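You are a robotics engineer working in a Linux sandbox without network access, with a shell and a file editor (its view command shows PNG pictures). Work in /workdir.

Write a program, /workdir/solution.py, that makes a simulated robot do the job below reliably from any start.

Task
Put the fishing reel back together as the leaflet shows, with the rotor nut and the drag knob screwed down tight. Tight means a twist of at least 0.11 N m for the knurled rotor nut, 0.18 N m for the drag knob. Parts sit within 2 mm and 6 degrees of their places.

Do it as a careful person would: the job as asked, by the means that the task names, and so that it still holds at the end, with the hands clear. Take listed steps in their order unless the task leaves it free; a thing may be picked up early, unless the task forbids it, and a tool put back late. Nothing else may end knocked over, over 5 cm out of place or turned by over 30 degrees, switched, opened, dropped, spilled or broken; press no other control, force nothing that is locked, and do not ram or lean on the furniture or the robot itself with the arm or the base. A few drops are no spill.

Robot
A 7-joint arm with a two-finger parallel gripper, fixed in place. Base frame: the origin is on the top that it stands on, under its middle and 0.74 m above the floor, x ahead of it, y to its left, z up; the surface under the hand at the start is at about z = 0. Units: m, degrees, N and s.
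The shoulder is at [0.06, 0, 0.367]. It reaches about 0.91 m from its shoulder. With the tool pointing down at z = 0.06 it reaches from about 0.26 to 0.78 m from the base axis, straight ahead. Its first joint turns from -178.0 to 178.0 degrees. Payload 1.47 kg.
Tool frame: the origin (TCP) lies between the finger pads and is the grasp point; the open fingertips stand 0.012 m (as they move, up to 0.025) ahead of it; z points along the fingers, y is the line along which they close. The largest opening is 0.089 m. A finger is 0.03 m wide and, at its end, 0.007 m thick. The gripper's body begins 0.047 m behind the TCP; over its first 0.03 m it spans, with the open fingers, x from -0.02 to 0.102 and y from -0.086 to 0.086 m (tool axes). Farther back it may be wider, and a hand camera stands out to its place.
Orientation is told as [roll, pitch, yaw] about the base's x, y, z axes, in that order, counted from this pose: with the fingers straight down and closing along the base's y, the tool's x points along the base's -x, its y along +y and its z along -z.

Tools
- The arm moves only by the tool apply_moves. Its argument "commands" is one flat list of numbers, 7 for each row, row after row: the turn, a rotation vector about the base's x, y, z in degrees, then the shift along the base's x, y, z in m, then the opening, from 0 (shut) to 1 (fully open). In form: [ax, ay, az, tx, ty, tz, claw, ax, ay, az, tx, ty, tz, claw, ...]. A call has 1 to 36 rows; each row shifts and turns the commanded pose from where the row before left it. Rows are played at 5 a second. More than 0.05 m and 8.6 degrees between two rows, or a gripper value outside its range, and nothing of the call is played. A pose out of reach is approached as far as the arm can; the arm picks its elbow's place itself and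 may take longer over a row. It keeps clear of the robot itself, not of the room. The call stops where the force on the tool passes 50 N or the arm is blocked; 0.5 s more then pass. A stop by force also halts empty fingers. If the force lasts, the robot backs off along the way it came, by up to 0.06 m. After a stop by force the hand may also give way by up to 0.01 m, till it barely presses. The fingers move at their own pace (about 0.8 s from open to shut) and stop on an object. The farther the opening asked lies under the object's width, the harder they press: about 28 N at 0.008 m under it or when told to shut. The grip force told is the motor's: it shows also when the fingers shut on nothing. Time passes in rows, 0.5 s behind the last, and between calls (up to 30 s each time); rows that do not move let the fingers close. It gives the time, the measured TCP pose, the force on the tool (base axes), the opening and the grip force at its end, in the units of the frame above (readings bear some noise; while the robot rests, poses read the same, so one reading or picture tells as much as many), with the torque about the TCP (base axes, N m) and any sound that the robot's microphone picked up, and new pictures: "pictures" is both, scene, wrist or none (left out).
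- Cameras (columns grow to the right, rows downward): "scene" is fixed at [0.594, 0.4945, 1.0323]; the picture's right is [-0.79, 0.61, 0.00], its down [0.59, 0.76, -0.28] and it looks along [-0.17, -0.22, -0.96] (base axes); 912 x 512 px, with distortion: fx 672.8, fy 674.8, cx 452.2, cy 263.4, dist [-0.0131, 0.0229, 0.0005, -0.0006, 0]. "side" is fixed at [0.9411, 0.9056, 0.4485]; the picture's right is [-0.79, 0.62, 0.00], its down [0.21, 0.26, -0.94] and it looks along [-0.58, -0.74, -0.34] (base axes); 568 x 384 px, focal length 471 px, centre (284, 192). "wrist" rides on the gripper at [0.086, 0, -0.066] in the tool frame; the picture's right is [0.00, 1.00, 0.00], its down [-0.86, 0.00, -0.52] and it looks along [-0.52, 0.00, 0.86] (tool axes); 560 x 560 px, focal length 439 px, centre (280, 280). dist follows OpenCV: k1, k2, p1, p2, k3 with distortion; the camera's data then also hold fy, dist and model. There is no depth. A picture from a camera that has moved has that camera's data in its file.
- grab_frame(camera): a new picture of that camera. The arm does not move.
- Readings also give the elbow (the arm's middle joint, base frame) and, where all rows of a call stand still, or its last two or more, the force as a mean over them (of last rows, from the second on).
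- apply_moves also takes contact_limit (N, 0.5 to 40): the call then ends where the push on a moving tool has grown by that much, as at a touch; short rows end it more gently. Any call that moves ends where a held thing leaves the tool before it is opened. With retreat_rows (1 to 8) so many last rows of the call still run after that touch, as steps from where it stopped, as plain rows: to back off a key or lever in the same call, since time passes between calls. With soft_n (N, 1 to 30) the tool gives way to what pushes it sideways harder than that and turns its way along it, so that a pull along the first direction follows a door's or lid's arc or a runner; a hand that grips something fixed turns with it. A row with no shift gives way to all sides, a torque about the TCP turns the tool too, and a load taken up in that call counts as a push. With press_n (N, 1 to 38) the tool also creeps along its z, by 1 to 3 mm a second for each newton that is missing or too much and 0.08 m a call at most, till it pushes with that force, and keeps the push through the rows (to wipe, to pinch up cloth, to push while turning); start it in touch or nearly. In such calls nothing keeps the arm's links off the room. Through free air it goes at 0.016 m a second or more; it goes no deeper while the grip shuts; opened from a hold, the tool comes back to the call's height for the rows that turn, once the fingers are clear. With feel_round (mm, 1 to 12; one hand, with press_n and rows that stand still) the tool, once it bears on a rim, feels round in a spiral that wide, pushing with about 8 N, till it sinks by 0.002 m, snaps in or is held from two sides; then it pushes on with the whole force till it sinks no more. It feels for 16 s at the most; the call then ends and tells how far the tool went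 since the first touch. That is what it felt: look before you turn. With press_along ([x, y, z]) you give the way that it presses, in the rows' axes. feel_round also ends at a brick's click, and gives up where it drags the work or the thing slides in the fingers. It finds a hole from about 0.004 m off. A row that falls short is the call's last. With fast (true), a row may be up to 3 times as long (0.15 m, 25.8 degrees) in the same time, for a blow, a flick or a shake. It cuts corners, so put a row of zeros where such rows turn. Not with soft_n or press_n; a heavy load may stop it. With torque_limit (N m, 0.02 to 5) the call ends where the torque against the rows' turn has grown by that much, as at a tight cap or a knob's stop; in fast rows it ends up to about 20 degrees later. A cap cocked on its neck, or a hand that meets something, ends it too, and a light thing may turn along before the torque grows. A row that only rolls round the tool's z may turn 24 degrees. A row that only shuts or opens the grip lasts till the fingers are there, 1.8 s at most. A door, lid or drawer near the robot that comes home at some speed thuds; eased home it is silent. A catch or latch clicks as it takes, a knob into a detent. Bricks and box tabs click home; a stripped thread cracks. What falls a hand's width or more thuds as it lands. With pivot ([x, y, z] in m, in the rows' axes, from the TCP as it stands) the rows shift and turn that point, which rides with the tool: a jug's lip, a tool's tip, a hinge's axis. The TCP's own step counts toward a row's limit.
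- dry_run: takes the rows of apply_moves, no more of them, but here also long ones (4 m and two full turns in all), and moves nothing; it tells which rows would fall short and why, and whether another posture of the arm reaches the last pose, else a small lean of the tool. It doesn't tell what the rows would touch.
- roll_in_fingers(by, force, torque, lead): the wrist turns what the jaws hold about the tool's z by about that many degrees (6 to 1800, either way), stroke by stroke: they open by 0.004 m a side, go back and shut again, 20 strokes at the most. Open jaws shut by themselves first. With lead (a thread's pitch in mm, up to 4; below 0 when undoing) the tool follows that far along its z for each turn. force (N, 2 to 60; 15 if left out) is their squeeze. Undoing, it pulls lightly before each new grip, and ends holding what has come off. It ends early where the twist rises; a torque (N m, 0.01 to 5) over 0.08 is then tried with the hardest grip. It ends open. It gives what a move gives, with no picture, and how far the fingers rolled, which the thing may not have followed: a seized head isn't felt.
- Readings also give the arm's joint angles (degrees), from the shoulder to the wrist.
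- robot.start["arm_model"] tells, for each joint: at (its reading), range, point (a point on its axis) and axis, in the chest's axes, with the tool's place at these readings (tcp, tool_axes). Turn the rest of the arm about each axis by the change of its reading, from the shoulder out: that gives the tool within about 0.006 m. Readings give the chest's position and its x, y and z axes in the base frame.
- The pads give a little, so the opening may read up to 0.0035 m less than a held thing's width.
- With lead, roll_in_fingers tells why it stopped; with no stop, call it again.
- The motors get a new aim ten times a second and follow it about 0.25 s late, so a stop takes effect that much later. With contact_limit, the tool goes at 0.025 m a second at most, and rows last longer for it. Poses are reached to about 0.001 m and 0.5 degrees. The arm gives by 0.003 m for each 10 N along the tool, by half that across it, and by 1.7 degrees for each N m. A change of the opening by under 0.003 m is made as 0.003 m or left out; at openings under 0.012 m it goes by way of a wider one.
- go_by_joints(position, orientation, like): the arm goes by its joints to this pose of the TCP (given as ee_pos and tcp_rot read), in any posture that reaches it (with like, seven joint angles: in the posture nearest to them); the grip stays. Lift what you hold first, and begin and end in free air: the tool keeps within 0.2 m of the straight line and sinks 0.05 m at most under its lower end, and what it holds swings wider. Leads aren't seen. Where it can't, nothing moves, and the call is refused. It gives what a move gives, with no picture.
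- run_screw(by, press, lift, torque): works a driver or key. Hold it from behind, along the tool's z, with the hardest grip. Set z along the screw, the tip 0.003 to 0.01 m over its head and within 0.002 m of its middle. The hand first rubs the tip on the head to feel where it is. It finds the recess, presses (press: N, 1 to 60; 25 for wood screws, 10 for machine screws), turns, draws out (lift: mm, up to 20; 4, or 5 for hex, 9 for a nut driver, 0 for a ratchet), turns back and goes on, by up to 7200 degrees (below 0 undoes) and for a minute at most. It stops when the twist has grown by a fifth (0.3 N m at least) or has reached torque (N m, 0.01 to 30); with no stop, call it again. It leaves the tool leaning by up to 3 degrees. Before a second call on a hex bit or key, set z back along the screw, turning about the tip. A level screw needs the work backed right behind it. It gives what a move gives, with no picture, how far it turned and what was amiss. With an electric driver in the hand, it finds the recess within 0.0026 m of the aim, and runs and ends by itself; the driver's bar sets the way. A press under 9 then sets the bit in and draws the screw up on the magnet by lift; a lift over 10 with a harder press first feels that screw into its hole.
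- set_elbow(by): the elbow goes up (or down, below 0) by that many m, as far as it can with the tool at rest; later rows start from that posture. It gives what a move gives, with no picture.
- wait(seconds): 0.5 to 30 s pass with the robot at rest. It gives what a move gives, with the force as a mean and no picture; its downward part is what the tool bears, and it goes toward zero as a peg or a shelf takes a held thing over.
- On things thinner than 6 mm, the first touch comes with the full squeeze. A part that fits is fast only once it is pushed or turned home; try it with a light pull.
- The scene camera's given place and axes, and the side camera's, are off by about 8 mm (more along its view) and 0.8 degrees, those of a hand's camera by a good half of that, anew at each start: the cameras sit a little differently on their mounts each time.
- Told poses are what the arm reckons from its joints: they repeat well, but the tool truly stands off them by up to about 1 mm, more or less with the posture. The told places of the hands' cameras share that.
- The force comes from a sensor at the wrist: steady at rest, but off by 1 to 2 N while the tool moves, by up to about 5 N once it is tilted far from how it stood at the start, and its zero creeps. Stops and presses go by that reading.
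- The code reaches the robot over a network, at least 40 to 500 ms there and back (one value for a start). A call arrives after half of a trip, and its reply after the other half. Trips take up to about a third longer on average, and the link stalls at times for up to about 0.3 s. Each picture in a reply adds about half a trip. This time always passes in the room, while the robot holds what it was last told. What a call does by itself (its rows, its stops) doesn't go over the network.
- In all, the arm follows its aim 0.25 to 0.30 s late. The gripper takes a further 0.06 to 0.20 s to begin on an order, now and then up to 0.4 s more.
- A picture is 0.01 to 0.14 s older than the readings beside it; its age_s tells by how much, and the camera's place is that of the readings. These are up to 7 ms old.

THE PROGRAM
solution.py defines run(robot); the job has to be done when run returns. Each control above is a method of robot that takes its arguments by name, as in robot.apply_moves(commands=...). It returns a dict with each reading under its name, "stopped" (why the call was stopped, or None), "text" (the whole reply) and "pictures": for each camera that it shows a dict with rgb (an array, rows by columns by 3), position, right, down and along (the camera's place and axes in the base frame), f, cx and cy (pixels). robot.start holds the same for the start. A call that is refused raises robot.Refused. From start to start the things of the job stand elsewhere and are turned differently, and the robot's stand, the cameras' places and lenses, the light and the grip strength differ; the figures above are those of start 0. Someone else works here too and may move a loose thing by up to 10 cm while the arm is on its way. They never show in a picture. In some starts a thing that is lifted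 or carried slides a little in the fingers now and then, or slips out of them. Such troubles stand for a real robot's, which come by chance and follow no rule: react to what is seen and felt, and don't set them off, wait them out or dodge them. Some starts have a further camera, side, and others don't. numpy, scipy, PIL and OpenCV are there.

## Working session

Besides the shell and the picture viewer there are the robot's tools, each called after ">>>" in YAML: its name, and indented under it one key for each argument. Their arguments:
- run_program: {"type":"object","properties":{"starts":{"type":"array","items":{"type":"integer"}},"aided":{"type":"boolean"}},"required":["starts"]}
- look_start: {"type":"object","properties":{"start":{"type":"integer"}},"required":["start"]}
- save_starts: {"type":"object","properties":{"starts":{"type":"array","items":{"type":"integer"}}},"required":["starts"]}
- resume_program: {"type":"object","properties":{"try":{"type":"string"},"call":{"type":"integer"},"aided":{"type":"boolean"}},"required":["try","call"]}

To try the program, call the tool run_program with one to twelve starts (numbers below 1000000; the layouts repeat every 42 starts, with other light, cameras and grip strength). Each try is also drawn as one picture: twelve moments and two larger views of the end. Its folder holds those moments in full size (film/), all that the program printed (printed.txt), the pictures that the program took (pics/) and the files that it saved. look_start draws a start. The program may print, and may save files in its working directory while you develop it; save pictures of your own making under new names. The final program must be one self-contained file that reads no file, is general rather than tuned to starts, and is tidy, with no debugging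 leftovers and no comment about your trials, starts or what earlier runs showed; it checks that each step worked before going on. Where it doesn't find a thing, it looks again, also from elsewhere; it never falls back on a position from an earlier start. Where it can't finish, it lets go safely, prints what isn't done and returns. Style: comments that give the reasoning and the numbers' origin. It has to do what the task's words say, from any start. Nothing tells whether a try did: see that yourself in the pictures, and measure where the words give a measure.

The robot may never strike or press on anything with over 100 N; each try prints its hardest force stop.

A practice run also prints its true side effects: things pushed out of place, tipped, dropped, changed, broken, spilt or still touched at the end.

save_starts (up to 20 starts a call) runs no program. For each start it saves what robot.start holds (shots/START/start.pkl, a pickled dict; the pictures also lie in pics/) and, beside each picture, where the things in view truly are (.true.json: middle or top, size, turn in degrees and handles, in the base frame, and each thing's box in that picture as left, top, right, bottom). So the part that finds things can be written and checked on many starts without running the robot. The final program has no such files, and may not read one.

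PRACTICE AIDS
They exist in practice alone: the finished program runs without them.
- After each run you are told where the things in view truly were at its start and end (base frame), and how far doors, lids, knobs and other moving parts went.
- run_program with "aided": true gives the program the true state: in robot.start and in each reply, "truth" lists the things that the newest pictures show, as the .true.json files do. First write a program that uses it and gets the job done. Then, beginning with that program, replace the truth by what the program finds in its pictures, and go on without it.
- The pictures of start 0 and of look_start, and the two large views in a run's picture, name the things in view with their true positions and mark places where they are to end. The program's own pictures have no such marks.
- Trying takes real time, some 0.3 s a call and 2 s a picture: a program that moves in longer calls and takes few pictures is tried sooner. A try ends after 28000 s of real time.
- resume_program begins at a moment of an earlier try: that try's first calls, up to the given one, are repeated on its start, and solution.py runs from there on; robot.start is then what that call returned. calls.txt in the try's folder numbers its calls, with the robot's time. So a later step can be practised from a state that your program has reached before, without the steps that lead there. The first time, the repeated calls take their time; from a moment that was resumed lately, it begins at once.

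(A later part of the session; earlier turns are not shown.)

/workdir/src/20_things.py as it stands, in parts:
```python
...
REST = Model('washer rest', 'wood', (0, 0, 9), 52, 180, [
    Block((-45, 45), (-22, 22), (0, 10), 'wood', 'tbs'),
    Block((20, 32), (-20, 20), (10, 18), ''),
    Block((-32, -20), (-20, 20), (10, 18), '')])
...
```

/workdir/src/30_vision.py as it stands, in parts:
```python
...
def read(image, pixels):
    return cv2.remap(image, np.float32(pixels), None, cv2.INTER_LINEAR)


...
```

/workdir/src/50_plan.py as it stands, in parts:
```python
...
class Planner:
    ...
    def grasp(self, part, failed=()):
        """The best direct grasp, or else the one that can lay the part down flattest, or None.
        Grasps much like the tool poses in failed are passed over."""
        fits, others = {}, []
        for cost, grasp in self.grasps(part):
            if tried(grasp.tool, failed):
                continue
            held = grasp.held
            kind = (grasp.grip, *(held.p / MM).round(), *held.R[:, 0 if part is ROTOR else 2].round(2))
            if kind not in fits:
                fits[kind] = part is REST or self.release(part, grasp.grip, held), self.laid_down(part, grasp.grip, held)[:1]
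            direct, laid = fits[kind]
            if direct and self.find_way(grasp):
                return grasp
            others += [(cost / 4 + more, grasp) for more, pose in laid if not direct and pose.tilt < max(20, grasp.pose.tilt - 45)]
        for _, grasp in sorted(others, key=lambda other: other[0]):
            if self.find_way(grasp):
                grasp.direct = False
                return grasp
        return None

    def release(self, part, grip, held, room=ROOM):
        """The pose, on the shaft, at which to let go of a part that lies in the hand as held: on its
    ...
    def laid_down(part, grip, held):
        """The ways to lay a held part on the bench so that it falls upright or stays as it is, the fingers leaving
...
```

```bash
cd /workdir && cat src/55_scout.py
```

```text
# ------------------------------------------------------------------ keeping track of the things

SURE = 0.65         # least merit of a thing seen in one picture
LIKELY = 0.55       # and of one seen from two sides


class Scout:
    """Looks at the bench and keeps places, the poses of the things on it, up to date."""

    def __init__(self, arm):
        self.arm, self.mount = arm, Pose()
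        self.places = {STAND: Pose()}
        self.plan = Planner(arm, self.places)
        self.standing = [REST, SPOOL, ROTOR, KNOB, GEAR, NUT, FIBRE, STEEL]     # those taken to be loose and upright
        self.spots = []                                                         # bare places on the bench

    def look(self):
        arm = self.arm
        arm.play([arm.aim], pictures='wrist')
        view = View(arm.reading['pictures']['wrist'], self.mount, [(finger_screen(arm.width), arm.pose)])
        dev_view(self, view)  #DEV
        return view

    def go(self, goals, load=None):
        """Move through free air to the first of some poses to which there is a way. Gives that pose, or None."""
        if load is None and (np.abs(self.arm.joints[[2, 4]]) > (35, 70)).any():
            self.straighten()
        for goal in itertools.islice(goals, 4):
            path = self.plan.route(goal, 0.02 if load else 0.035, load)
            if path is not None:
                self.arm.must(self.arm.play(path))
                return goal
        return None

    def peer(self, tools):
        """A picture from the first of some poses to which there is a way; None if the arm doesn't get there."""
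        try:
            return self.look() if self.go(tools) else None
        except Trouble:
            self.straighten()
            return None

    def straighten(self):
        """The arm picks its elbow's place itself, and that drifts. High over the bench,
        bring it back to the posture that the plans reckon with."""
        arm = self.arm
        high = self.plan.easier(arm.aim).at_height(0.32)
        arm.play(self.plan.route(high, 0.035) or arm.line(arm.aim, arm.aim.at_height(0.32), 0.03))
        arm.swing(high)
        dev('straightened', arm.pose, np.round(arm.reading['joint angles']))  #DEV

    def bearings(self):
        """Headings at which to look for the reel: where the scene camera points, then where
        it seems to show the reel, then to both sides, though not so far as to come near the wall."""
        scene, foot = View(self.arm.robot.start['pictures']['scene']), self.arm.foot
        centre = scene.on_level(scene.c, 0)
        yield heading(centre - foot)
        yield from (heading(pose.p - foot) for score, pose in search(scene, REEL, centre, 0.5, []) if score > 0.5)
        yield from (heading(centre - foot) + side for side in (-20, 20))

    def survey(self):
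        """Find the reel, true the hand camera up on it, and note what else those pictures show."""
        arm = self.arm
        for ahead in self.bearings():
            # Leaning by 30 degrees, the camera looks straight down on 0.6 m of the bench.
            arm.swing(tool_at(arm.foot + about_z(ahead) @ (0.45, 0, 0.4), ahead + 180, 30))
            wide = self.look()
            score, reel = (search(wide, REEL, wide.on_level(wide.c, 0), 0.35, [], most=8) or [(0.0, None)])[0]
            dev('reel', score, reel)  #DEV
            if score > 0.7:
                break
        else:
            raise Stuck('the reel is not to be seen')
        views = self.calibrate(reel)
        wide.camera = wide.told @ self.mount
        self.places[LEAFLET] = find_leaflet([wide] + views[:3], self.places[REEL])
        self.notice(views[:3] + [wide])
        for far, side in itertools.product((0.36, 0.42, 0.48, 0.54, 0.6), range(-90, 91, 6)):
            spot = arm.foot + about_z(side) @ (far, 0, 0)
            pixels = wide.project(spot + np.c_[square_grid(0.06, 7), np.zeros(49)])
            if wide.inside(pixels).all() and wide.tint('green', pixels[None]).mean() > 0.7 and self.in_the_open(spot):
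                self.spots.append(spot)
        dev('spots', len(self.spots))  #DEV

    def calibrate(self, reel):
        """The camera's told place is some 5 mm and half a degree off. Six pictures of the reel, from
        all round and from two distances, give that error and the shaft's place to about 0.2 mm."""
        arm, views, starts = self.arm, [], []
        for near, twist in ((0, 0), (0, -120), (0, 120), (1, 100), (1, 0), (1, -100)):
            tool = tool_at(reel.p + UP * (TIP + 0.025), arm.easy_yaw(reel.p) + twist)
            if not near:
                tool = tool.shifted(reel.out((-0.02, 0, 0.07)) - tool.out(LENS + 0.28 * SIGHT))
            arm.move(tool, 0.04)
            views.append(self.look())
            pose = best_match(views[-1], REEL, reel, [], 0.015, swing=8)[1]
            pose = snap(views[-1], REEL, pose, [], 7, np.arange(-4, 4.1))[1]
            starts.append(fit(views[-1:], REEL, pose, [], (5, 5, 4, 0.5, 0.5, 3))[0])
            reel = upright(np.mean([start.p for start in starts], 0) * (1, 1, 0), starts[0].yaw)
        reel, share, self.mount = fit(views, REEL, reel, [], (10, 10, 0.5, 0, 0, 5), starts=starts, mount=self.mount)
        dev('calibrated', reel, share, self.mount)  #DEV
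        if share < 0.6:
            raise Trouble('the reel does not look as expected')
        self.places[REEL] = reel
        return views

    def in_the_open(self, point):
        """Whether a point is before the arm, neither under its stand or the leaflet nor close to the wall."""
        local, out = self.places[LEAFLET].into(point), point - self.arm.foot
        covered = np.isfinite(first_hit([(STAND, self.places[STAND])], point + UP, -UP[None])[0][0])
        return (norm(out) < 0.95 and abs(heading(out)) < 115 and not covered
                and local[0] > (-0.015 if abs(local[1]) < 0.21 else -0.15))

    def shows(self, view, model, pose):
        """Whether a thing at this pose would be well in the picture."""
        middle = pose.out(model.middle)
        points = middle + 0.6 * model.radius * CROSS
        far = np.linalg.norm(points - view.camera.p, axis=1)
        hidden = first_hit(self.plan.around(model, FIBRE, STEEL) + view.screens, view.camera.p,
                           (points - view.camera.p) / far[:, None])[0] < far - model.radius
        return view.inside(view.project(points), 8).all() and hidden.sum() <= 1

    def guesses(self, view, model, fallen=False):
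        """Where a picture may show a missing thing, best first. A washer that
        hasn't fallen is sought on the rest alone, since a grey one is much like the gear."""
        centre, around = view.on_level(view.c, 0), self.plan.around(model)
        if fallen or model not in (FIBRE, STEEL):
            found = search(view, model, centre, min(0.7, 0.9 * norm(centre - view.camera.p)), around, 6, fallen)
        else:
            found = [match(view, model, self.places[REST] @ rib, around, 0.005) for rib in RIBS if REST in self.places]
        poses = []
        for score, pose in sorted(found, key=lambda m: -m[0]):
            middle = pose.out(model.middle)
            if (score > 0.3 and gap(around, middle + 0.4 * model.radius * CROSS) > 0 and self.in_the_open(middle)
                    and all(norm(middle - other.out(model.middle)) > 0.015 for other in poses)):
                poses.append(pose)
        return poses[:3]

    def notice(self, views):
        """Measure the standing things that these pictures should show, forget those that have gone, and
        look for all that are missing."""
        for model in self.standing:
            pose, around = self.places.get(model), self.plan.around(model)
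            found = [measure(view, model, pose, around, 0.012) for view in views
                     if pose is not None and self.shows(view, model, pose)]
            if pose is not None and not found:
                continue
            if max([sure for sure, _ in found], default=0) < SURE:
                self.places.pop(model, None)
                found = [measure(view, model, guess, around, 0.005) for view in views for guess in self.guesses(view, model)]
            sure, pose = max(found, key=lambda m: m[0], default=(0.0, None))
            if sure >= SURE:
                self.places[model] = pose
            dev('notice', model.name, sure, pose)  #DEV

    def doubt(self, part):
        """From now on a part may lie any way up, and one picture no longer settles where."""
        if part in self.standing:
            self.standing.remove(part)

    def examine(self, part, point):
        """Look at a point from two sides, and note how the part lies if it is there."""
        views, around = [], self.plan.around(part)
        for _ in range(2):
            # Lines of sight 30 degrees apart fix the height about as well as the place.
            tools = (tool for tool in self.plan.lookouts(point, 0.21)
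                     if all(tool.R @ SIGHT @ view.camera.R[:, 2] < 0.87 for view in views))
            view = self.peer(tools)
            if view:
                views.append(view)
                found = search(view, part, point, 0.05, around, 2, fallen=True)
                if len(views) == 1 and (not found or found[0][0] < 0.3):
                    return
                if len(views) == 1:
                    point, guesses = found[0][1].out(part.middle), []
                guesses += [pose for _, pose in found[:4]]
        if views:
            sure, pose = max((locate(views, part, guess, around) for guess in guesses), key=lambda m: m[0])
            dev('examined', part.name, len(views), sure, pose, pose.out(part.middle) * 1000)  #DEV
            if sure >= (LIKELY if len(views) > 1 else SURE):
                self.places[part] = pose.raised(max(0.0, -pose.out(part.corners)[:, 2].min()))
                self.doubt(part)

    def leads(self, part, near):
        """Where to look for a missing part, and from how far: near where it was last, where
        the scene camera suggests it, round the reel, and last all along the bench."""
        arm, reel = self.arm, self.places[REEL]
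        yield from ((point, 0.32) for point in near)
        for turn_no in range(2):
            scene = View(arm.robot.grab_frame(camera='scene')['pictures']['scene'])
            if part in (FIBRE, STEEL) and REST not in self.places:
                yield from ((pose.p, 0.25) for pose in self.guesses(scene, REST))
            yield from ((pose.p, 0.25) for pose in self.guesses(scene, part, part not in self.standing or turn_no))
            if turn_no == 0:
                yield from ((reel.out(point), 0.32) for point in ((0, 0.1, 0), (0, -0.1, 0), (0.15, 0, 0)))
        along = [reel.out((x, y, 0)) for y in (0.3, -0.3, 0.55, -0.55) for x in (-0.1, 0.15)]
        yield from ((point, 0.36) for point in along if self.in_the_open(point))

    def hunt(self, part, near=()):
        """Find a missing part, however it lies."""
        examined = []
        for point, far in self.leads(part, near):
            dev('hunt', part.name, point * 1000, far)  #DEV
            view = self.peer(self.plan.lookouts(point, far))
            if view is None:
                continue
            self.notice([view])
            for guess in () if part in self.places else self.guesses(view, part, fallen=True):
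                middle = guess.out(part.middle)
                if part not in self.places and all(norm(middle - other) > 0.03 for other in examined):
                    examined.append(middle)
                    self.examine(part, middle)
            if part in self.places:
                return
        raise Stuck(f'the {part.name} is not to be seen')

    def height_on_shaft(self, view, part, expected, yaw):
        """Where on the shaft a picture shows a part: (merit, pose). In doubt, the expected height wins."""
        reel, around, found = self.places[REEL], self.plan.around(part), []
        turns = np.arange(-90, 90, 4) if part is KNOB else np.arange(-16, 17, 2) if part.period else (0,)
        for z in np.arange(expected, TIP + 3 * MM, 4 * MM):
            pose = upright(reel.p + UP * z, yaw)
            pose = upright(pose.p, snap(view, part, pose, around, 2, turns)[1].yaw)
            pose, share, _ = fit([view], part, pose, around, (0.3, 0.3, 1.5, 0, 0, 4 * bool(part.period)))
            found.append((merit([view], part, pose, around, share) - 0.05 * (z > expected), pose))
        sure, pose = max(found, key=lambda m: m[0])
        dev('on shaft', part.name, np.round([m for m, _ in found[:5]], 2), evidence(view, part, pose, around), sure, pose)  #DEV
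        return sure + 0.2 * evidence(view, part, pose, around), pose

    def on_shaft(self, part, expected, yaw):
        """A part's pose on the shaft, or None if it isn't there. Whatever is not as
        expected is looked at again from other sides before it is believed."""
        found = []
        tools = self.plan.lookouts(self.places[REEL].p + UP * (expected + part.corners[:, 2].max()), 0.19)
        while len(found) < 3 and (not found or self.go(itertools.islice(tools, 1, None))):
            found.append(self.height_on_shaft(self.look(), part, expected, yaw))
            if found[-1][0] >= LIKELY and abs(found[-1][1].p[2] - expected) < 2 * MM:
                return found[-1][1]
        sure, pose = max(found, key=lambda m: m[0])
        return pose if sure >= LIKELY else None
```

```bash
cd /workdir && cat src/60_job.py
```

```text
# ------------------------------------------------------------------ the job

SQUEEZE = 0.012     # asked under a part's width; from 0.008 on the fingers press with their full force
CLEAR = 0.053       # a part carried this high passes over the tallest loose thing, the spool
STROKE = 162        # the last joint is turned this far either way; at its end, 175, the arm would swerve


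class Job:
    def __init__(self, robot):
        self.arm = Arm(robot)
        self.scout = Scout(self.arm)
        self.places, self.plan = self.scout.places, self.scout.plan
        self.grasp = None       # the grasp that the hand is in, or on its way into
        self.held = None        # the pose, in the tool's frame, of the part in the hand
        self.last_seen = []     # where to begin the hunt for a part that has gone missing
        self.rest_drawn = False
        self.todo = list(SEATS)

    def holds(self):
        return self.held is not None and self.arm.width > self.grasp.grip.width - 5 * MM

    def check_hold(self):
        if not self.holds():
            raise Trouble(f'the {self.grasp.part.name} has slipped out')

    def approach(self, part, failed):
        """Bring the hand over a grasp, looking and planning anew until the picture agrees with the plan."""
        arm, scout, looked = self.arm, self.scout, False
        for _ in range(10):
            if part not in self.places:
                arm.opening = FULL
                scout.hunt(part, self.last_seen)
            planned, grasp = self.places[part], self.plan.grasp(part, failed)
            dev('plan', part.name, planned, *([grasp.tool, GRIPS[part].index(grasp.grip), grasp.way, grasp.direct, grasp.feel] if grasp else [None]))  #DEV
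            if part in (FIBRE, STEEL) and part in scout.standing and not (grasp and grasp.direct) and not self.rest_drawn:
                self.draw_rest()
                continue
            if grasp is None:
                if part in scout.standing and not looked:
                    # The part, or a neighbour that seems to be in the way, may have been moved since it was seen.
                    looked, view = True, scout.peer(self.plan.lookouts(planned.p, 0.25))
                    scout.notice([view] if view else [])
                elif part is REST or not self.drag(part, failed):
                    break
                continue
            arm.opening = grasp.opening
            if not scout.go([grasp.tool.shifted(HOVER * grasp.way)]):
                failed.append(grasp.tool)
                continue
            scout.notice([scout.look()])
            self.last_seen = [planned.p]
            if part in self.places and norm(self.places[part].p - planned.p) < 0.02:
                if part in scout.standing:
                    grasp.follow(self.places[part])
                if self.plan.passable(grasp.tool, grasp.opening, self.plan.obstacles(), HOVER * grasp.way, 0.8 * MM):
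                    return grasp
        raise Stuck(f'there is no way to take hold of the {part.name}')

    def drag(self, part, failed):
        """Draw a part that the fingers can't get round into the open, pressing lightly on it. Gives whether it could try."""
        arm = self.arm
        arm.opening = 0.0
        drags = (drag for drag in self.plan.drags(part) if not tried(drag[0], failed))
        for tool, way_in, shift, way_out in itertools.islice(drags, 4):
            failed.append(tool)
            dev('drag', part.name, tool, way_in, shift, way_out)  #DEV
            if not self.scout.go([tool.raised(POISED).shifted(way_in)]):
                continue
            self.last_seen = [self.places.pop(part).p + 0.7 * shift]
            self.scout.doubt(part)
            arm.set_jaws(0.0)
            if arm.touch(tool.raised(POISED)) and norm(arm.aim.p - tool.p) > 2 * POISED:
                arm.move(tool.raised(POISED).shifted(way_in), 0.015)
                return True
            arm.move(arm.aim.raised(-2 * POISED), 0.0016, contact_limit=2)
            end = arm.aim.shifted(shift)
            for _ in range(3):
                if not arm.play([arm.aim] * 3 + arm.line(arm.aim, end.at_height(arm.aim.p[2]), 0.003),
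                                press_n=3, press_along=[0, 0, -1]) or norm(arm.reading['force']) > 8:
                    break
            dev('dragged', arm.pose, end, arm.reading['force'], arm.reading['stopped'])  #DEV
            arm.move(arm.aim.shifted(way_out), 0.015)
            return True
        return False

    def take_hold(self, grasp):
        """Go from over a grasp into it, and shut the fingers."""
        arm, part, grip, tool = self.arm, grasp.part, grasp.grip, grasp.tool
        self.grasp = grasp
        arm.must(arm.move(tool.shifted((HOVER - 0.01) * grasp.way)))
        stopped = arm.touch(tool.shifted(-4.5 * MM * grasp.feel * grasp.way))
        dev('down', part.name, stopped, arm.pose, tool, arm.reading['force'])  #DEV
        if stopped and norm(arm.pose.p - tool.p) > 2 * MM and not (grasp.feel and arm.pose.p[2] < tool.p[2]):
            raise Trouble('the fingers met something on the way down')
        if stopped:
            arm.move(arm.aim.raised(0.2 * MM))
        arm.set_jaws(grip.width - SQUEEZE)
        dev('gripped', arm.width, arm.reading['gripper_force'], arm.reading['force'])  #DEV
        if abs(arm.width - grip.width) > 3 * MM:
            raise Trouble(f'the fingers missed the {part.name}')

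    def draw_rest(self):
        """A washer on the far end of a rest that points at the robot can be out of reach. Slide the
        rest nearer, by well under the 5 cm that a thing may end out of place."""
        arm, grasp, self.rest_drawn = self.arm, self.approach(REST, []), True
        shift = 0.035 * about_z(heading(arm.foot - grasp.pose.p))[:, 0]
        self.take_hold(grasp)
        start = arm.aim.p
        arm.move(arm.aim.shifted(shift), 0.003, contact_limit=5)
        for thing in {REST, FIBRE, STEEL} & set(self.scout.standing) & set(self.places):
            self.places[thing] = self.places[thing].shifted(arm.aim.p - start)
        arm.set_jaws(grasp.opening)
        arm.must(arm.move(arm.aim.shifted(HOVER * grasp.way), 0.015))
        self.grasp = None
        self.scout.notice([self.scout.look()])

    def pick(self, grasp):
        """Take hold of a part and lift it clear."""
        arm, part, grip = self.arm, grasp.part, grasp.grip
        self.take_hold(grasp)
        # The pads have pushed it to their middle and turned it square.
        between = arm.pose.into(grasp.pose.out(UP * grip.level)) * (1, 0, 1)
        self.held = Pose(between - grasp.held.R[:, 2] * grip.level, grasp.held.R)
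        del self.places[part]
        body = grasp.pose.out(np.vstack([part.corners, np.zeros(3)]))
        for far in np.arange(0.015, HOVER + MM, 0.005):
            if (body + far * grasp.way)[:, 2].min() > CLEAR and gap(self.plan.around(), body + far * grasp.way) > 0.012:
                break
        arm.must(arm.move(arm.aim.shifted(far * grasp.way), 0.01))
        self.check_hold()

    def set_down(self):
        """Lay the part in the hand on a bare spot of the bench, as flat as the hand can."""
        arm, part, grip = self.arm, self.grasp.part, self.grasp.grip
        tools = self.plan.lay_down(part, grip, self.held, self.scout.spots)
        if not self.scout.go((tool.raised(CLEAR) for tool in tools), (part, self.held)):
            raise Trouble(f'there is no room to put the {part.name} down')
        arm.touch(arm.aim.raised(-CLEAR - MM))
        dev('set down', part.name, arm.pose @ self.held, arm.pose, arm.reading['stopped'])  #DEV
        self.last_seen, self.held, self.grasp = [(arm.pose @ self.held).p], None, None
        self.scout.doubt(part)
        arm.set_jaws(grip.width + 2 * LET_GO)
        arm.set_jaws(grip.width + 0.025)
        arm.must(arm.move(arm.aim.raised(HOVER), 0.015))

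    def see_in_hand(self):
        view, tool = self.scout.look(), self.arm.pose
        self.check_hold()
        seen = tool.inverse() @ in_hand(view, self.grasp.part, tool @ self.held, self.plan.around(), tool)
        dev('in hand', self.grasp.part.name, 0, '->', np.round((seen.p - self.held.p) * 1000, 1), np.round(np.degrees(rotvec_of(seen.R @ self.held.R.T)), 1))  #DEV
        self.held = seen

    def where_to_let_go(self):
        """A part may lie in the hand a little otherwise than planned; the fingers may then come down to a touch."""
        hold = self.grasp.part, self.grasp.grip, self.held
        return self.plan.release(*hold) or self.plan.release(*hold, room=0.0)

    def slide_on(self, goal):
        """Lower the part over the shaft. Gives whether it is far enough on to go the rest by itself."""
        arm, engaged = self.arm, SEATS[self.grasp.part].engaged + 0.5 * MM
        arm.move(goal.at_height(TIP + 0.004) @ self.held.inverse(), 0.005, contact_limit=5)
        for push in (5, 10, None):
            if push:        # the shaft's chamfer draws a hole in from 1.3 mm off, but that takes some force
                arm.move(goal.raised(-0.7 * MM) @ self.held.inverse(), 0.003, contact_limit=push)
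            else:           # it stands on the shaft's end or on a shoulder: feel for the hole, then ease off
                arm.play([arm.aim] * 2, press_n=8, feel_round=3, press_along=[0, 0, -1])
                dev('felt', arm.pose @ self.held, arm.reading['force'], arm.width)  #DEV
                arm.play([arm.aim] * 6, soft_n=2)
            dev('slid', self.grasp.part.name, push, arm.reading['stopped'], arm.pose @ self.held, goal, arm.reading['force'], arm.width)  #DEV
            self.check_hold()
            if (arm.pose @ self.held).p[2] < engaged:
                return True
        return False

    def put_on(self):
        """Carry the part to the shaft, slide it down as far as the fingers can go with it, and let go.
        Gives its heading there."""
        arm, part, grip = self.arm, self.grasp.part, self.grasp.grip
        goal, high = self.where_to_let_go(), TIP + 0.006 + 2 * grip.bites[0]      # clear, however far it has slid
        if goal is None or not self.scout.go([goal.at_height(high) @ self.held.inverse()], (part, self.held)):
            raise Trouble(f'the {part.name} cannot be brought to the shaft as it is held')
        for _ in range(4):
            self.see_in_hand()
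            goal = self.where_to_let_go()
            if goal is None:
                break
            goal = goal.shifted(dev_offset())  #DEV
            if self.slide_on(goal):
                self.held = None
                self.let_go(grip.width + 2 * LET_GO)
                return goal.yaw
            arm.must(arm.move(goal.at_height(high) @ self.held.inverse(), 0.01))
        raise Trouble(f'the {part.name} does not go on the shaft')

    def let_go(self, opening):
        """Open, and rise until the fingertips are over the shaft's end."""
        arm = self.arm
        arm.set_jaws(opening)
        centres = arm.aim.out(hand_balls(opening)[0])
        arm.move(arm.aim.raised(max(0.0, TIP + 0.022 - centres[:, 2].min())), 0.012)
        self.grasp = None

    def is_seated(self, part, yaw):
        """Look whether a part has come to lie on its landing. If it is on the shaft at all, its place is noted."""
        landing, reel = SEATS[part].landing, self.places[REEL]
        self.scout.doubt(part)
        pose, self.last_seen = self.scout.on_shaft(part, landing, yaw), []
        if pose is None:
            return False
        if abs(pose.p[2] - landing) > 2 * MM or (part is ROTOR and abs(wrap(pose.yaw - reel.yaw)) > 4):
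            self.places[part] = upright(reel.p + UP * max(landing, pose.p[2]), pose.yaw)
            return False
        self.places[part] = upright(reel.p + UP * landing, pose.yaw)
        return True

    def screw_down(self, part):
        """Turn a threaded part clockwise, stroke by stroke, until it takes more than the twist asked for."""
        arm, thread, shaft = self.arm, THREADS[part], self.places[REEL].p
        grip, period, lead = thread.grip, part.period or 1, thread.pitch / 360
        over = fingertip(grip.width) + grip.level - grip.bites[0]
        across, z = self.places[part].yaw, self.places[part].p[2]      # a yaw at which the pads fit it; its height
        yaw, zeros, nudges = arm.easy_yaw(shaft), [], 0

        def turn_by(degrees, step, lead=0.0, **options):
            nonlocal yaw, z
            turns = np.linspace(0, degrees, int(abs(degrees) / step) + 2)[1:]
            stopped = arm.play([tool_at(shaft + UP * (z + over - lead * by), yaw - by) for by in turns], **options)
            done = degrees / 2 + wrap(yaw - yaw_of(arm.aim) - degrees / 2)
            yaw, z = yaw - done, z - lead * done
            dev('  turned', degrees, done, bool(stopped), z, arm.width, arm.reading['force'], arm.reading['torque'], np.round(arm.joints))  #DEV
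            return stopped

        def left():
            return STROKE - arm.joints[6]

        def twist():
            return arm.reading['torque'][2] - np.mean(zeros)

        def withstands(least):
            # A thread under load creeps on for some seconds, so only a twist that lasts at rest counts.
            for _ in range(6):
                if twist() < least:
                    return False
                arm.play([arm.aim] * 7)
            return True

        arm.opening = thread.opening
        if not self.scout.go([tool_at(shaft + UP * (TIP + 0.047), yaw)]):
            raise Trouble(f'there is no way to the {part.name}')
        arm.move(tool_at(shaft + UP * (z + over), yaw), 0.005, contact_limit=4)
        for _ in range(24):
            back = STROKE + arm.joints[6]
            turn_by((yaw + back - across) % period - back, 24, fast=True)
            zeros.append(arm.reading['torque'][2])
            arm.set_jaws(grip.width - SQUEEZE)
            dev('stroke', len(zeros), z, arm.width, arm.reading['force'], arm.reading['torque'], np.round(arm.joints))  #DEV
            if abs(arm.width - grip.width) > 3 * MM:
                across += 60
            else:
                # Quickly down to half a turn over its seat, then slowly until it bears, then in small steps.
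                free = min(left(), (z - SEATS[part].home) / lead - 180)
                bears = free > 20 and turn_by(free, 20, lead, torque_limit=0.12, fast=True)
                bears = bears or (left() > 5 and turn_by(left(), 7, lead, torque_limit=0.12))
                for _ in range(int(left() / thread.nudge) if bears or twist() > 0.08 else 0):
                    turn_by(thread.nudge, 4.5, lead)
                    nudges += 1
                    if withstands(thread.firm if nudges < 40 else 1.2 * thread.tight):     # by then the pads slip
                        dev('held', part.name, twist(), z)  #DEV
                        self.places[part] = upright(shaft + UP * z, yaw)
                        return self.let_go(thread.opening)
                across = yaw
            arm.set_jaws(thread.opening)
        raise Trouble(f'the {part.name} does not come tight')

    def recover(self, part):
        """Get the hand free and empty after a trouble. Gives whether the part has fallen on to its seat."""
        arm, grasp, shaft = self.arm, self.grasp, self.places[REEL].p
        under_hand = arm.aim @ (self.held or Pose())
        at_shaft = self.held is not None and norm((under_hand.p - shaft)[:2]) < 0.03
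        if self.holds() and at_shaft:
            arm.move(arm.aim.raised(max(0.0, TIP + 0.018 - under_hand.p[2])), 0.01)
        if self.holds():
            self.set_down()
            return False
        if self.held is not None:
            self.last_seen, self.held = [under_hand.p * (1, 1, 0)], None
        elif grasp is not None:
            arm.set_jaws(max(grasp.opening, arm.width + 0.006))
        way = grasp.way if grasp is not None and norm(arm.aim.p - grasp.tool.p) < HOVER else UP
        arm.move(arm.aim.shifted(way * max(0.03, ((0.21 if at_shaft else 0.12) - arm.aim.p[2]) / way[2])), 0.015)
        arm.opening, self.grasp = FULL, None
        if grasp is not None and grasp.part is part:
            self.places.pop(part, None)
            self.scout.doubt(part)
        return at_shaft and self.is_seated(part, under_hand.yaw)

    def fit_part(self, part):
        """Get a part on to its landing on the shaft, whatever happens to it on the way."""
        failed, self.last_seen = [], []
        for _ in range(12):
            try:
                grasp = self.approach(part, failed)
                self.pick(grasp)
                if not grasp.direct:
                    self.set_down()
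                elif self.is_seated(part, self.put_on()):
                    return
            except Stuck:
                if self.held is None and part not in self.places and self.is_seated(part, self.places[REEL].yaw):
                    return
                raise
            except Trouble as trouble:
                print(f'Trying again: {trouble}.')
                dev('!!! TROUBLE', str(trouble), self.arm.pose, self.arm.width)  #DEV
                dev_text(self.arm)  #DEV
                if self.grasp is not None and self.held is None:
                    failed.append(self.grasp.tool)
                if self.recover(part):
                    return
        raise Stuck(f'the {part.name} does not come to lie on its seat')

    def give_up(self):
        """Put down what the hand holds, where it is, and stand clear."""
        arm = self.arm
        if self.holds():
            arm.move(arm.aim.at_height(0.0), 0.005, contact_limit=3)
        arm.set_jaws(arm.width + 0.012)
        arm.move(arm.aim.at_height(max(arm.aim.p[2], 0.26)), 0.015)

    def do(self):
        arm = self.arm
        self.scout.survey()
        for part in SEATS:
            dev('=====', part.name)  #DEV
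            self.fit_part(part)
            if part in THREADS:
                self.screw_down(part)
                pose = self.scout.on_shaft(part, SEATS[part].home, self.places[part].yaw)
                if pose is None or abs(pose.p[2] - SEATS[part].home) > 2 * MM:
                    raise Trouble(f'the {part.name} has stuck before it is down')
            self.todo.remove(part)
        arm.move(arm.aim.raised(0.08))


def run(robot):
    job = Job(robot)
    dev_begin(job)  #DEV
    try:
        job.do()
    except (Trouble, robot.Refused) as trouble:
        dev('!!! GIVE UP', str(trouble))  #DEV
        job.give_up()
        print(f'Stopped: {trouble}. Not done: {", ".join(part.name for part in job.todo)}.')
    finally:  #DEV
        dev_end()  #DEV
```

```bash
cd /workdir && cat dev/hooks.py dev/inject.py dev/mk.sh dev/final.sh dev/sum.sh dev/log.sh dev/check.py dev/lastview.py dev/cases.py
```

```text
import pickle, time, traceback
_D = dict(lines=[], views=[], job=None, t0=time.time())
def _f(x):
    if isinstance(x, Pose):
        t = f' tilt {x.tilt:.1f}' if 0.05 < x.tilt < 90 else (f' lean {180 - x.tilt:.1f}' if x.tilt >= 90 else '')
        return '<%.1f %.1f %.1f y%.1f%s>' % (*(x.p * 1000), yaw_of(x) if x.tilt >= 90 else x.yaw, t)
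    if isinstance(x, (float, np.floating)): return f'{x:.4g}'
    if isinstance(x, (np.ndarray, list, tuple)): return '[' + ' '.join(_f(y) for y in x) + ']'
    if isinstance(x, str): return x[:140]
    return str(x)
def dev(*a):
    _D['lines'].append('%6.1f ' % _D['job'].arm.reading['time_s'] + ' '.join(_f(x) for x in a))
def dev_begin(job):
    _D['job'] = job; play = job.arm.play
    def guarded(*a, **k):
        if job.arm.reading['time_s'] > 2600 or time.time() - _D["t0"] > 4500: raise RuntimeError('watchdog')
        r = play(*a, **k)
        t = job.arm.reading['text']
        for l in t.split('\n'):
            if 'sound' in l.lower() or 'heard' in l.lower(): dev('SOUND', l)
        return r
    job.arm.play = guarded
def dev_view(scout, view):
    arm = scout.arm; P = lambda p: (p.p, p.R)
    _D['views'].append(dict(told=P(view.told), mount=P(scout.mount), tool=P(arm.pose), width=arm.width, t=arm.reading['time_s'],
                            places={m.name: P(p) for m, p in scout.places.items()}, truth=arm.reading.get('truth'), held=_D['job'].held and P(_D['job'].held)))
    dev('LOOK', len(_D['views']) - 1, arm.pose, np.round(arm.reading['joint angles']))
def dev_end():
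    dev('END real', time.time() - _D['t0'], 'cpu', time.process_time())
    open('log.txt', 'w').write('\n'.join(_D['lines']) + '\n' + traceback.format_exc())
    pickle.dump(_D['views'], open('views.pkl', 'wb'))
def dev_offset(): return np.zeros(3)
def dev_text(arm): _D['lines'].append('   TEXT ' + arm.reading['text'][:600].replace('\n', ' | '))


_begin0 = dev_begin
def dev_begin(job):
    _begin0(job); arm = job.arm; play = arm.play
    rng = np.random.default_rng(int(abs(arm.pose.p.sum()) * 1e4) + int(arm.robot.start['pictures']['scene']['rgb'].sum()) % 1000)
    left = {p: rng.integers(8, 30) for p in SEATS if rng.random() < INJECT.get(p, 0)}
    def dropping(poses, pictures=None, **k):
        part = job.grasp and job.grasp.part
        if job.held is None or k or pictures or len(poses) < 3 or part not in left: return play(poses, pictures, **k)
        if left[part] >= len(poses) and norm((poses[-1].p - job.places[REEL].p)[:2]) > 0.03:
            left[part] -= len(poses); return play(poses, pictures, **k)
        n = int(left.pop(part)); n = max(1, n if n < len(poses) else int(rng.integers(len(poses) // 2, len(poses))))
        path = [arm.aim] + (poses + poses[-1:] * 3)[:n + 2]; rows = []
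        for i, (a, b) in enumerate(zip(path, path[1:])):
            rows += [*np.degrees(rotvec_of(b.R @ a.R.T)), *(b.p - a.p), (arm.opening if i < n else min(FULL, arm.opening + 0.03)) / FULL]
        arm.reading = arm.robot.apply_moves(commands=[float(x) for x in rows]); arm.aim = arm.pose
        play([arm.aim] * 2); dev('!!! INJECTED', part.name, arm.pose)
        return 'injected drop'
    arm.play = dropping
INJECT = {p: 1.0 for p in SEATS}
cd /workdir; cat src/*.py $@ > solution.py; python3 -m pyflakes solution.py 2>/dev/null; python3 -c "import ast;ast.parse(open('solution.py').read())"; wc -l solution.py
cd /workdir; cat src/*.py | grep -v '#DEV' > solution.py; python3 -m pyflakes solution.py 2>/dev/null; python3 -c "import ast;ast.parse(open('solution.py').read())"; wc -l solution.py; grep -n -i -e 'dev' solution.py
# troubles only
for d in "$@"; do echo "## $(basename $d) $(grep END $d/log.txt | cut -c1-40) looks $(grep -c LOOK $d/log.txt)"; grep -e '!!!' -e ' hunt ' -e examined -e ' felt ' -e 'set down' -e Error -e 'plan washer rest' $d/log.txt | cut -c1-150 | head -${N:-12}; done
# short log of runs
for d in "$@"; do echo "#### $d"; grep -v -e '  measure ' -e LOOK -e ' notice ' -e creep -e ' stroke ' -e ' turned ' -e ' gripped ' $d/log.txt | sed 's/stopped in row [0-9]*: the force on the tool changed by as much as was asked; the commanded pos\?/TOUCH/; s/; the commanded pose.*measured one\?//' | cut -c1-${W:-170}; done
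exec(open('/workdir/dev/lib.py').read())
for d in sys.argv[1:]:
    V=pickle.load(open(d+'/views.pkl','rb')); x=V[-1]; reel=Pose(*x['places']['reel'])
    o=f'{os.path.basename(d)} reel {reel.p[0]:.3f} {reel.p[1]:.3f} rotor should be {wrap(reel.yaw+90):.0f}'
    for t in x['truth'] or []:
        if t['name']=='reel rotor': o+=f" is {t['yaw']}"
    print(o)
exec(open('/workdir/dev/lib.py').read())
KEY={v:k for k,v in NAMES.items()}
ims=[]
for d in sys.argv[1:]:
    V=runviews(d); i,l=events(d,'examined')[-1]; m=[m for m in sorted(SEATS,key=lambda m:-len(m.name)) if 'examined '+m.name in l][0]
    v=load(V[i]); print(d,i,[{k:t[k] for k in ('centre','yaw','tilt')} for t in v.truth or [] if t['name']==KEY[m]])
    im=bgr(v,0.8); cv2.putText(im,d,(5,25),0,.8,(0,0,255),2); ims.append(cv2.resize(im,(420,420),interpolation=cv2.INTER_AREA))
sheet(ims,4)
exec(open('/workdir/dev/t6.py').read().split("if __name__")[0])
def case(d,k=-1):
    V=runviews(d); i,l=events(d,'examined')[k]; m=[m for m in sorted(SEATS,key=lambda m:-len(m.name)) if 'examined '+m.name in l][0]
    n=int(l.split(m.name)[1].split()[0]); vs=[load(x) for x in V[i-n+1:i+1]]; P=vs[-1].places; around=[(a,b) for a,b in P.items() if a is not m]
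    c=np.array([float(x) for x in l.split('[')[1][:-1].split()])/1000
    G=[p for v in vs for _,p in search(v,m,c,0.05,around,2,fallen=True)[:4]]
    sure,pose=max((locate(vs,m,g,around) for g in G),key=lambda x:x[0]); P[m]=pose.raised(max(0.0,-pose.out(m.corners)[:,2].min()))
    return dict(name=d,start=int(d.split('start')[1])%42,part=m.name,places={a.name:(b.p,b.R) for a,b in P.items()})
def unpack(c):
    rb=Rb(); rb.start=start(c['start']); a=Arm(rb); P={MODELS[k]:Pose(*p) for k,p in c['places'].items()}; return a,P,Planner(a,P),MODELS[c['part']]
if 'cases' in sys.argv[0]:
    C=pickle.load(open('dev/cases.pkl','rb')) if os.path.exists('dev/cases.pkl') else []
    C+=[case(d) for d in sys.argv[1:]]; pickle.dump(C,open('dev/cases.pkl','wb'))
```

```bash
cd /workdir && python3 - <<'E'
p='src/50_plan.py'; s=open(p).read()
s=s.replace("""            if kind not in fits:
                fits[kind] = part is REST or self.release(part, grasp.grip, held), self.laid_down(part, grasp.grip, held)[:1]
            direct, laid = fits[kind]
""","""            if kind not in fits and part is not REST:
                fits[kind] = self.release(part, grasp.grip, held), self.laid_down(part, grasp.grip, held)[:1]
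            direct, laid = fits.get(kind, (True, []))
""")
open(p,'w').write(s)
E
cat dev/t6b.py; time python3 dev/t6b.py 16 26 37 38
```

```text
exec(open('/workdir/dev/t6.py').read().split("if __name__")[0])
def route(a,pl,goal,*x):
    path=pl.route(goal,*x)
    track(a,path or []); 
    if path is None: a.reading['joint angles']=a.posture(goal,0)
    a.aim=goal; return path
def track(a,path):
    j=a.joints
    for t in path:
        k=a.solve(t,j,1,-1)
        if k is None: print('TRACK LOST',j.round()); break
        j=k; a.aim=t
    a.reading['joint angles']=j
# whole job offline: grasp, lift, route
for s in (map(int,sys.argv[1:])):
    a,P,pl=layout(s); o=f'{s}:'; t0=time.time(); a.reading=dict(a.reading); a.aim=tool_at(P[REEL].p+UP*.2,a.easy_yaw(P[REEL].p))
    for m in SEATS:
        if m is ROTOR or (np.abs(a.joints[[2,4]])>(35,70)).any(): a.aim=pl.easier(a.aim).at_height(.32); a.reading['joint angles']=a.posture(a.aim)
        g=pl.grasp(m); r=norm((P[m].p-a.foot)[:2]); bad=''
        if g is None or not g.direct:
            o+=f' {m.name[:7]}!!(r={r:.2f})'
            if m in (FIBRE,STEEL):
                gr=pl.grasp(REST); o+=' REST:'+(descr.__call__(pl,gr) if 0 else f'l{lean_of(gr.tool)}' if gr else 'None'); sh=0.035*about_z(heading(a.foot-P[REST].p))[:,0]
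                for t in (REST,FIBRE,STEEL):
                    if P[t].p[2]<.05: P[t]=P[t].shifted(sh)
                g=pl.grasp(m)
        if g:
            a.opening=a.reading['gripper_width']=g.opening
            if route(a,pl,g.tool.shifted(HOVER*g.way),.035) is None: bad+=' NOROUTE1'
            body=g.pose.out(m.corners)
            for far in np.arange(0.015,HOVER+MM,0.005):
                if (body+far*g.way)[:,2].min()>CLEAR and gap(pl.around(m),body+far*g.way)>0.012: break
            track(a,a.line(a.aim,g.tool,.01)); track(a,a.line(a.aim,g.tool.shifted(far*g.way),.01)); a.opening=a.reading['gripper_width']=g.grip.width
            rel=pl.release(m,g.grip,g.held); goal=rel.at_height(TIP+.018)@g.held.inverse()
            if route(a,pl,goal,.02,(m,g.held)) is None: bad+=' NOROUTE2'
            a.aim=goal; j=a.posture(g.tool)
            if bad or abs(lean_of(g.tool))>24 or g.grip is not GRIPS[m][0] or abs(j[4])>30: o+=f' {m.name[-5:]}(r={r:.2f} {descr(pl,g)} j5={j[4]:.0f} end {a.joints[[2,4]].round()}{bad})'
        P[m]=P[REEL].raised(SEATS[m].home)
    o+=' foot %.2f'%P[LEAFLET].into(a.foot)[0] if P[LEAFLET].into(a.foot)[0]<-.03 else ''
    print(o,f'{time.time()-t0:.0f}s',flush=True)
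16: steel w!!(r=0.81) REST:l24 asher(r=0.81 G0 l32 o-8 b2.0 g4.3 z+15 j5=40 end [-81.  23.]) 7s
26: asher(r=0.79 G0 l32 o-8 b2.0 g4.3 z+15 j5=39 end [68. 52.]) 7s
37:  knob(r=0.80 G0 l32 o-8 b2.3 g4.0 z+0 j5=-6 end [ 33. -16.]) 5s
38: asher(r=0.82 G0 l40 o-8 b2.0 g3.6 z+15 j5=47 end [68. 15.]) 6s
real	0m26.753s
user	0m26.767s
sys	0m0.116s
```

```bash
cd /workdir && grep -n -A60 '===== fibre' runs/032_start159/log.txt | grep -v -e LOOK -e ' notice ' | cut -c1-420 | head -50
```

```text
210: 638.7 ===== fibre washer
211- 638.7 plan fibre washer <249.4 299.1 18.0 y-88.3> <249.4 299.1 39.8 y-178.3 lean 0.0> 0 [-0 -0 1] True False
216- 651.4 down fibre washer None <248.9 298.5 39.1 y-178.0 lean 0.1> <248.9 298.5 39.8 y-178.3 lean 0.0> [-0.2 0.2 0.2]
217- 653.0 gripped 0.0249 27.7 [0 0.2 0.4]
218- 661.3 !!! INJECTED fibre washer <194.8 475.2 193.4 y-111.5 lean 0.1>
219- 661.3 !!! TROUBLE injected drop <194.8 475.2 193.4 y-111.5 lean 0.1> 0.0128
220-   TEXT time_s: 661.3 | ee_pos: [0.1948, 0.4752, 0.1934] | tcp_rot: [0.1, 0.1, -111.5] | force: [0.0, 0.1, 0.3] | mean force: [-0.12, 0.04, 0.29] | torque: [-0.01, 0.02, -0.01] | gripper_width: 0.0128 | gripper_force: 0.1 | joint angles: [69.4, 15.0, 4.9, 121.8, -2.1, 43.1, 7.2] | elbow: [0.1, 0.1199, 0.636] | joints allow a turn about the tool's z of: [180.0, -190.0] | chest position: [0.0001, 0.0001, 0.3668] | 
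221- 662.6 hunt fibre washer [194.3 475.1 0] 0.32
225- 679.3 examined fibre washer 2 0.9203 <110.0 463.9 7.6 y0.0> [110 463.9 9.128]
226- 679.3 plan fibre washer <110.0 463.9 7.6 y0.0> None
227- 679.3 drag fibre washer <106.5 460.3 39.1 y-96.1 lean 32.0> [0 0 0.11] [0.01042 -0.05909 0] [0 0 0.11]
228- 689.0 !!! TROUBLE stopped in row 4: the force on the tool passed its limit at 71 N (the readings are from after the stop); the commanded pose is now the measu <100.0 485.9 131.1 y-44.2 lean 4.0> 0.0255
229-   TEXT time_s: 689.0 | ee_pos: [0.1, 0.4859, 0.1311] | tcp_rot: [3.3, 2.2, -44.1] | force: [-0.4, 1.9, 0.2] | torque: [-0.03, 0.08, -0.12] | gripper_width: 0.0255 | gripper_force: 28.0 | joint angles: [105.2, 21.4, -19.2, 128.2, 13.5, 28.2, -60.0] | elbow: [0.0359, 0.152, 0.6219] | joints allow a turn about the tool's z of: [90.0, -170.0] | chest position: [0.0001, 0.0, 0.3668] | chest axes: [[1.0, 0.0, 0.0], [0
230- 690.4 plan fibre washer <110.0 463.9 7.6 y0.0> None
231- 690.4 drag fibre washer <95.1 457.8 38.0 y-186.1 lean 48.0> [0 0 0.11] [0.01042 -0.05909 0] [0 0 0.11]
232- 690.4 drag fibre washer <102.8 462.4 36.7 y-51.1 lean 8.0> [0 0 0.11] [-0.01042 -0.05909 0] [0 0 0.11]
233- 704.1 !!! TROUBLE stopped in row 4: the force on the tool passed its limit at 56 N (the readings are from after the stop); the commanded pose is now the measu <100.7 484.9 132.4 y-47.0 lean 3.2> 0.0249
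234-   TEXT time_s: 704.1 | ee_pos: [0.1007, 0.4849, 0.1324] | tcp_rot: [1.7, 2.7, -46.9] | force: [1.3, 1.5, 0.9] | torque: [-0.77, 0.58, 0.09] | gripper_width: 0.0249 | gripper_force: 27.8 | joint angles: [103.3, 21.2, -17.8, 127.5, 14.5, 29.9, -58.8] | elbow: [0.0411, 0.1519, 0.6222] | joints allow a turn about the tool's z of: [100.0, -170.0] | chest position: [0.0001, 0.0001, 0.3668] | chest axes: [[1.0, 0.0, 0.
235- 705.5 plan fibre washer <110.0 463.9 7.6 y0.0> None
236- 705.5 drag fibre washer <120.8 474.7 38.9 y-96.1 lean 24.0> [-0.004785 -0.04448 0.1005] [-0.01042 -0.05909 0] [0 0 0.11]
237- 719.7 !!! TROUBLE stopped in row 6: the held thing left the tool; the commanded pose is now the measured one <110.0 452.7 140.6 y-76.1 lean 14.3> 0
238-   TEXT time_s: 719.7 | ee_pos: [0.11, 0.4527, 0.1406] | tcp_rot: [4.6, 13.6, -75.0] | force: [-0.3, 0.4, 0.1] | torque: [-0.06, -0.01, -0.01] | gripper_width: 0.0 | gripper_force: 22.2 | joint angles: [105.8, 12.8, -19.2, 143.6, 21.2, 10.6, -37.2] | elbow: [0.046, 0.1142, 0.642] | joints allow a turn about the tool's z of: [180.0, -200.0] | chest position: [0.0001, 0.0001, 0.3668] | chest axes: [[1.0, 0.0, 0.0],
239- 721.0 plan fibre washer <110.0 463.9 7.6 y0.0> None
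240- 721.0 drag fibre washer <96.8 461.5 38.0 y-216.1 lean 16.0> [0 0 0.11] [0.03 -0.05196 0] [0 0 0.11]
241- 755.9 dragged <126.9 409.1 27.4 y-216.5 lean 16.2> <126.8 409.5 45.2 y-216.1 lean 16.0> [-1.1 0.8 3.6] None
242- 758.3 hunt fibre washer [131 427.5 7.628] 0.32
246- 774.4 examined fibre washer 2 0.9149 <110.0 463.8 7.6 y0.0> [110 463.8 9.093]
247- 774.4 plan fibre washer <110.0 463.8 7.6 y0.0> None
248- 774.4 drag fibre washer <101.3 464.7 36.7 y-81.1 lean 8.0> [0 0 0.11] [-0.05638 -0.02052 0] [0 0 0.11]
249- 800.2 straightened <101.5 488.0 131.7 y-37.3 lean 0.7> [52 26 33 124 -24 36 -41]
250- 801.9 !!! TROUBLE stopped in row 5: the force on the tool passed its limit at 57 N (the readings are from after the stop); the commanded pose is now the measu <99.6 483.8 134.5 y-52.5 lean 2.5> 0.0244
251-   TEXT time_s: 801.9 | ee_pos: [0.0996, 0.4838, 0.1345] | tcp_rot: [1.0, 2.3, -52.5] | force: [0.9, 2.7, 0.0] | torque: [-0.31, 0.11, 0.24] | gripper_width: 0.0244 | gripper_force: 28.2 | joint angles: [53.3, 23.5, 31.2, 126.7, -20.9, 32.3, -27.7] | elbow: [0.133, 0.1431, 0.6181] | joints allow a turn about the tool's z of: [230.0, -170.0] | chest position: [0.0001, 0.0, 0.3668] | chest axes: [[1.0, 0.0, 0.0], [
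252- 803.2 plan fibre washer <110.0 463.8 7.6 y0.0> None
253- 803.2 drag fibre washer <95.6 463.1 38.8 y8.9 lean 40.0> [0 0 0.11] [-0.015 -0.02598 0] [0 0 0.11]
254- 835.2 !!! TROUBLE stopped in row 7: the held thing left the tool; the commanded pose is now the measured one <98.0 473.1 149.2 y-19.0 lean 21.5> 0
255-   TEXT time_s: 835.2 | ee_pos: [0.098, 0.4731, 0.1492] | tcp_rot: [12.0, -18.0, -22.8] | force: [0.3, -0.2, -0.1] | torque: [0.03, 0.06, 0.01] | gripper_width: 0.0 | gripper_force: 20.2 | joint angles: [65.3, 19.5, 27.2, 127.9, -48.9, 41.5, -28.7] | elbow: [0.098, 0.1392, 0.628] | joints allow a turn about the tool's z of: [210.0, -150.0] | chest position: [0.0001, 0.0001, 0.3668] | chest axes: [[1.0, 0.0, 0.0],
256- 836.6 plan fibre washer <110.0 463.8 7.6 y0.0> None
257- 836.6 !!! GIVE UP there is no way to take hold of the fibre washer
258- 870.1 END real 1257 cpu 244.5
259-NoneType: None
```

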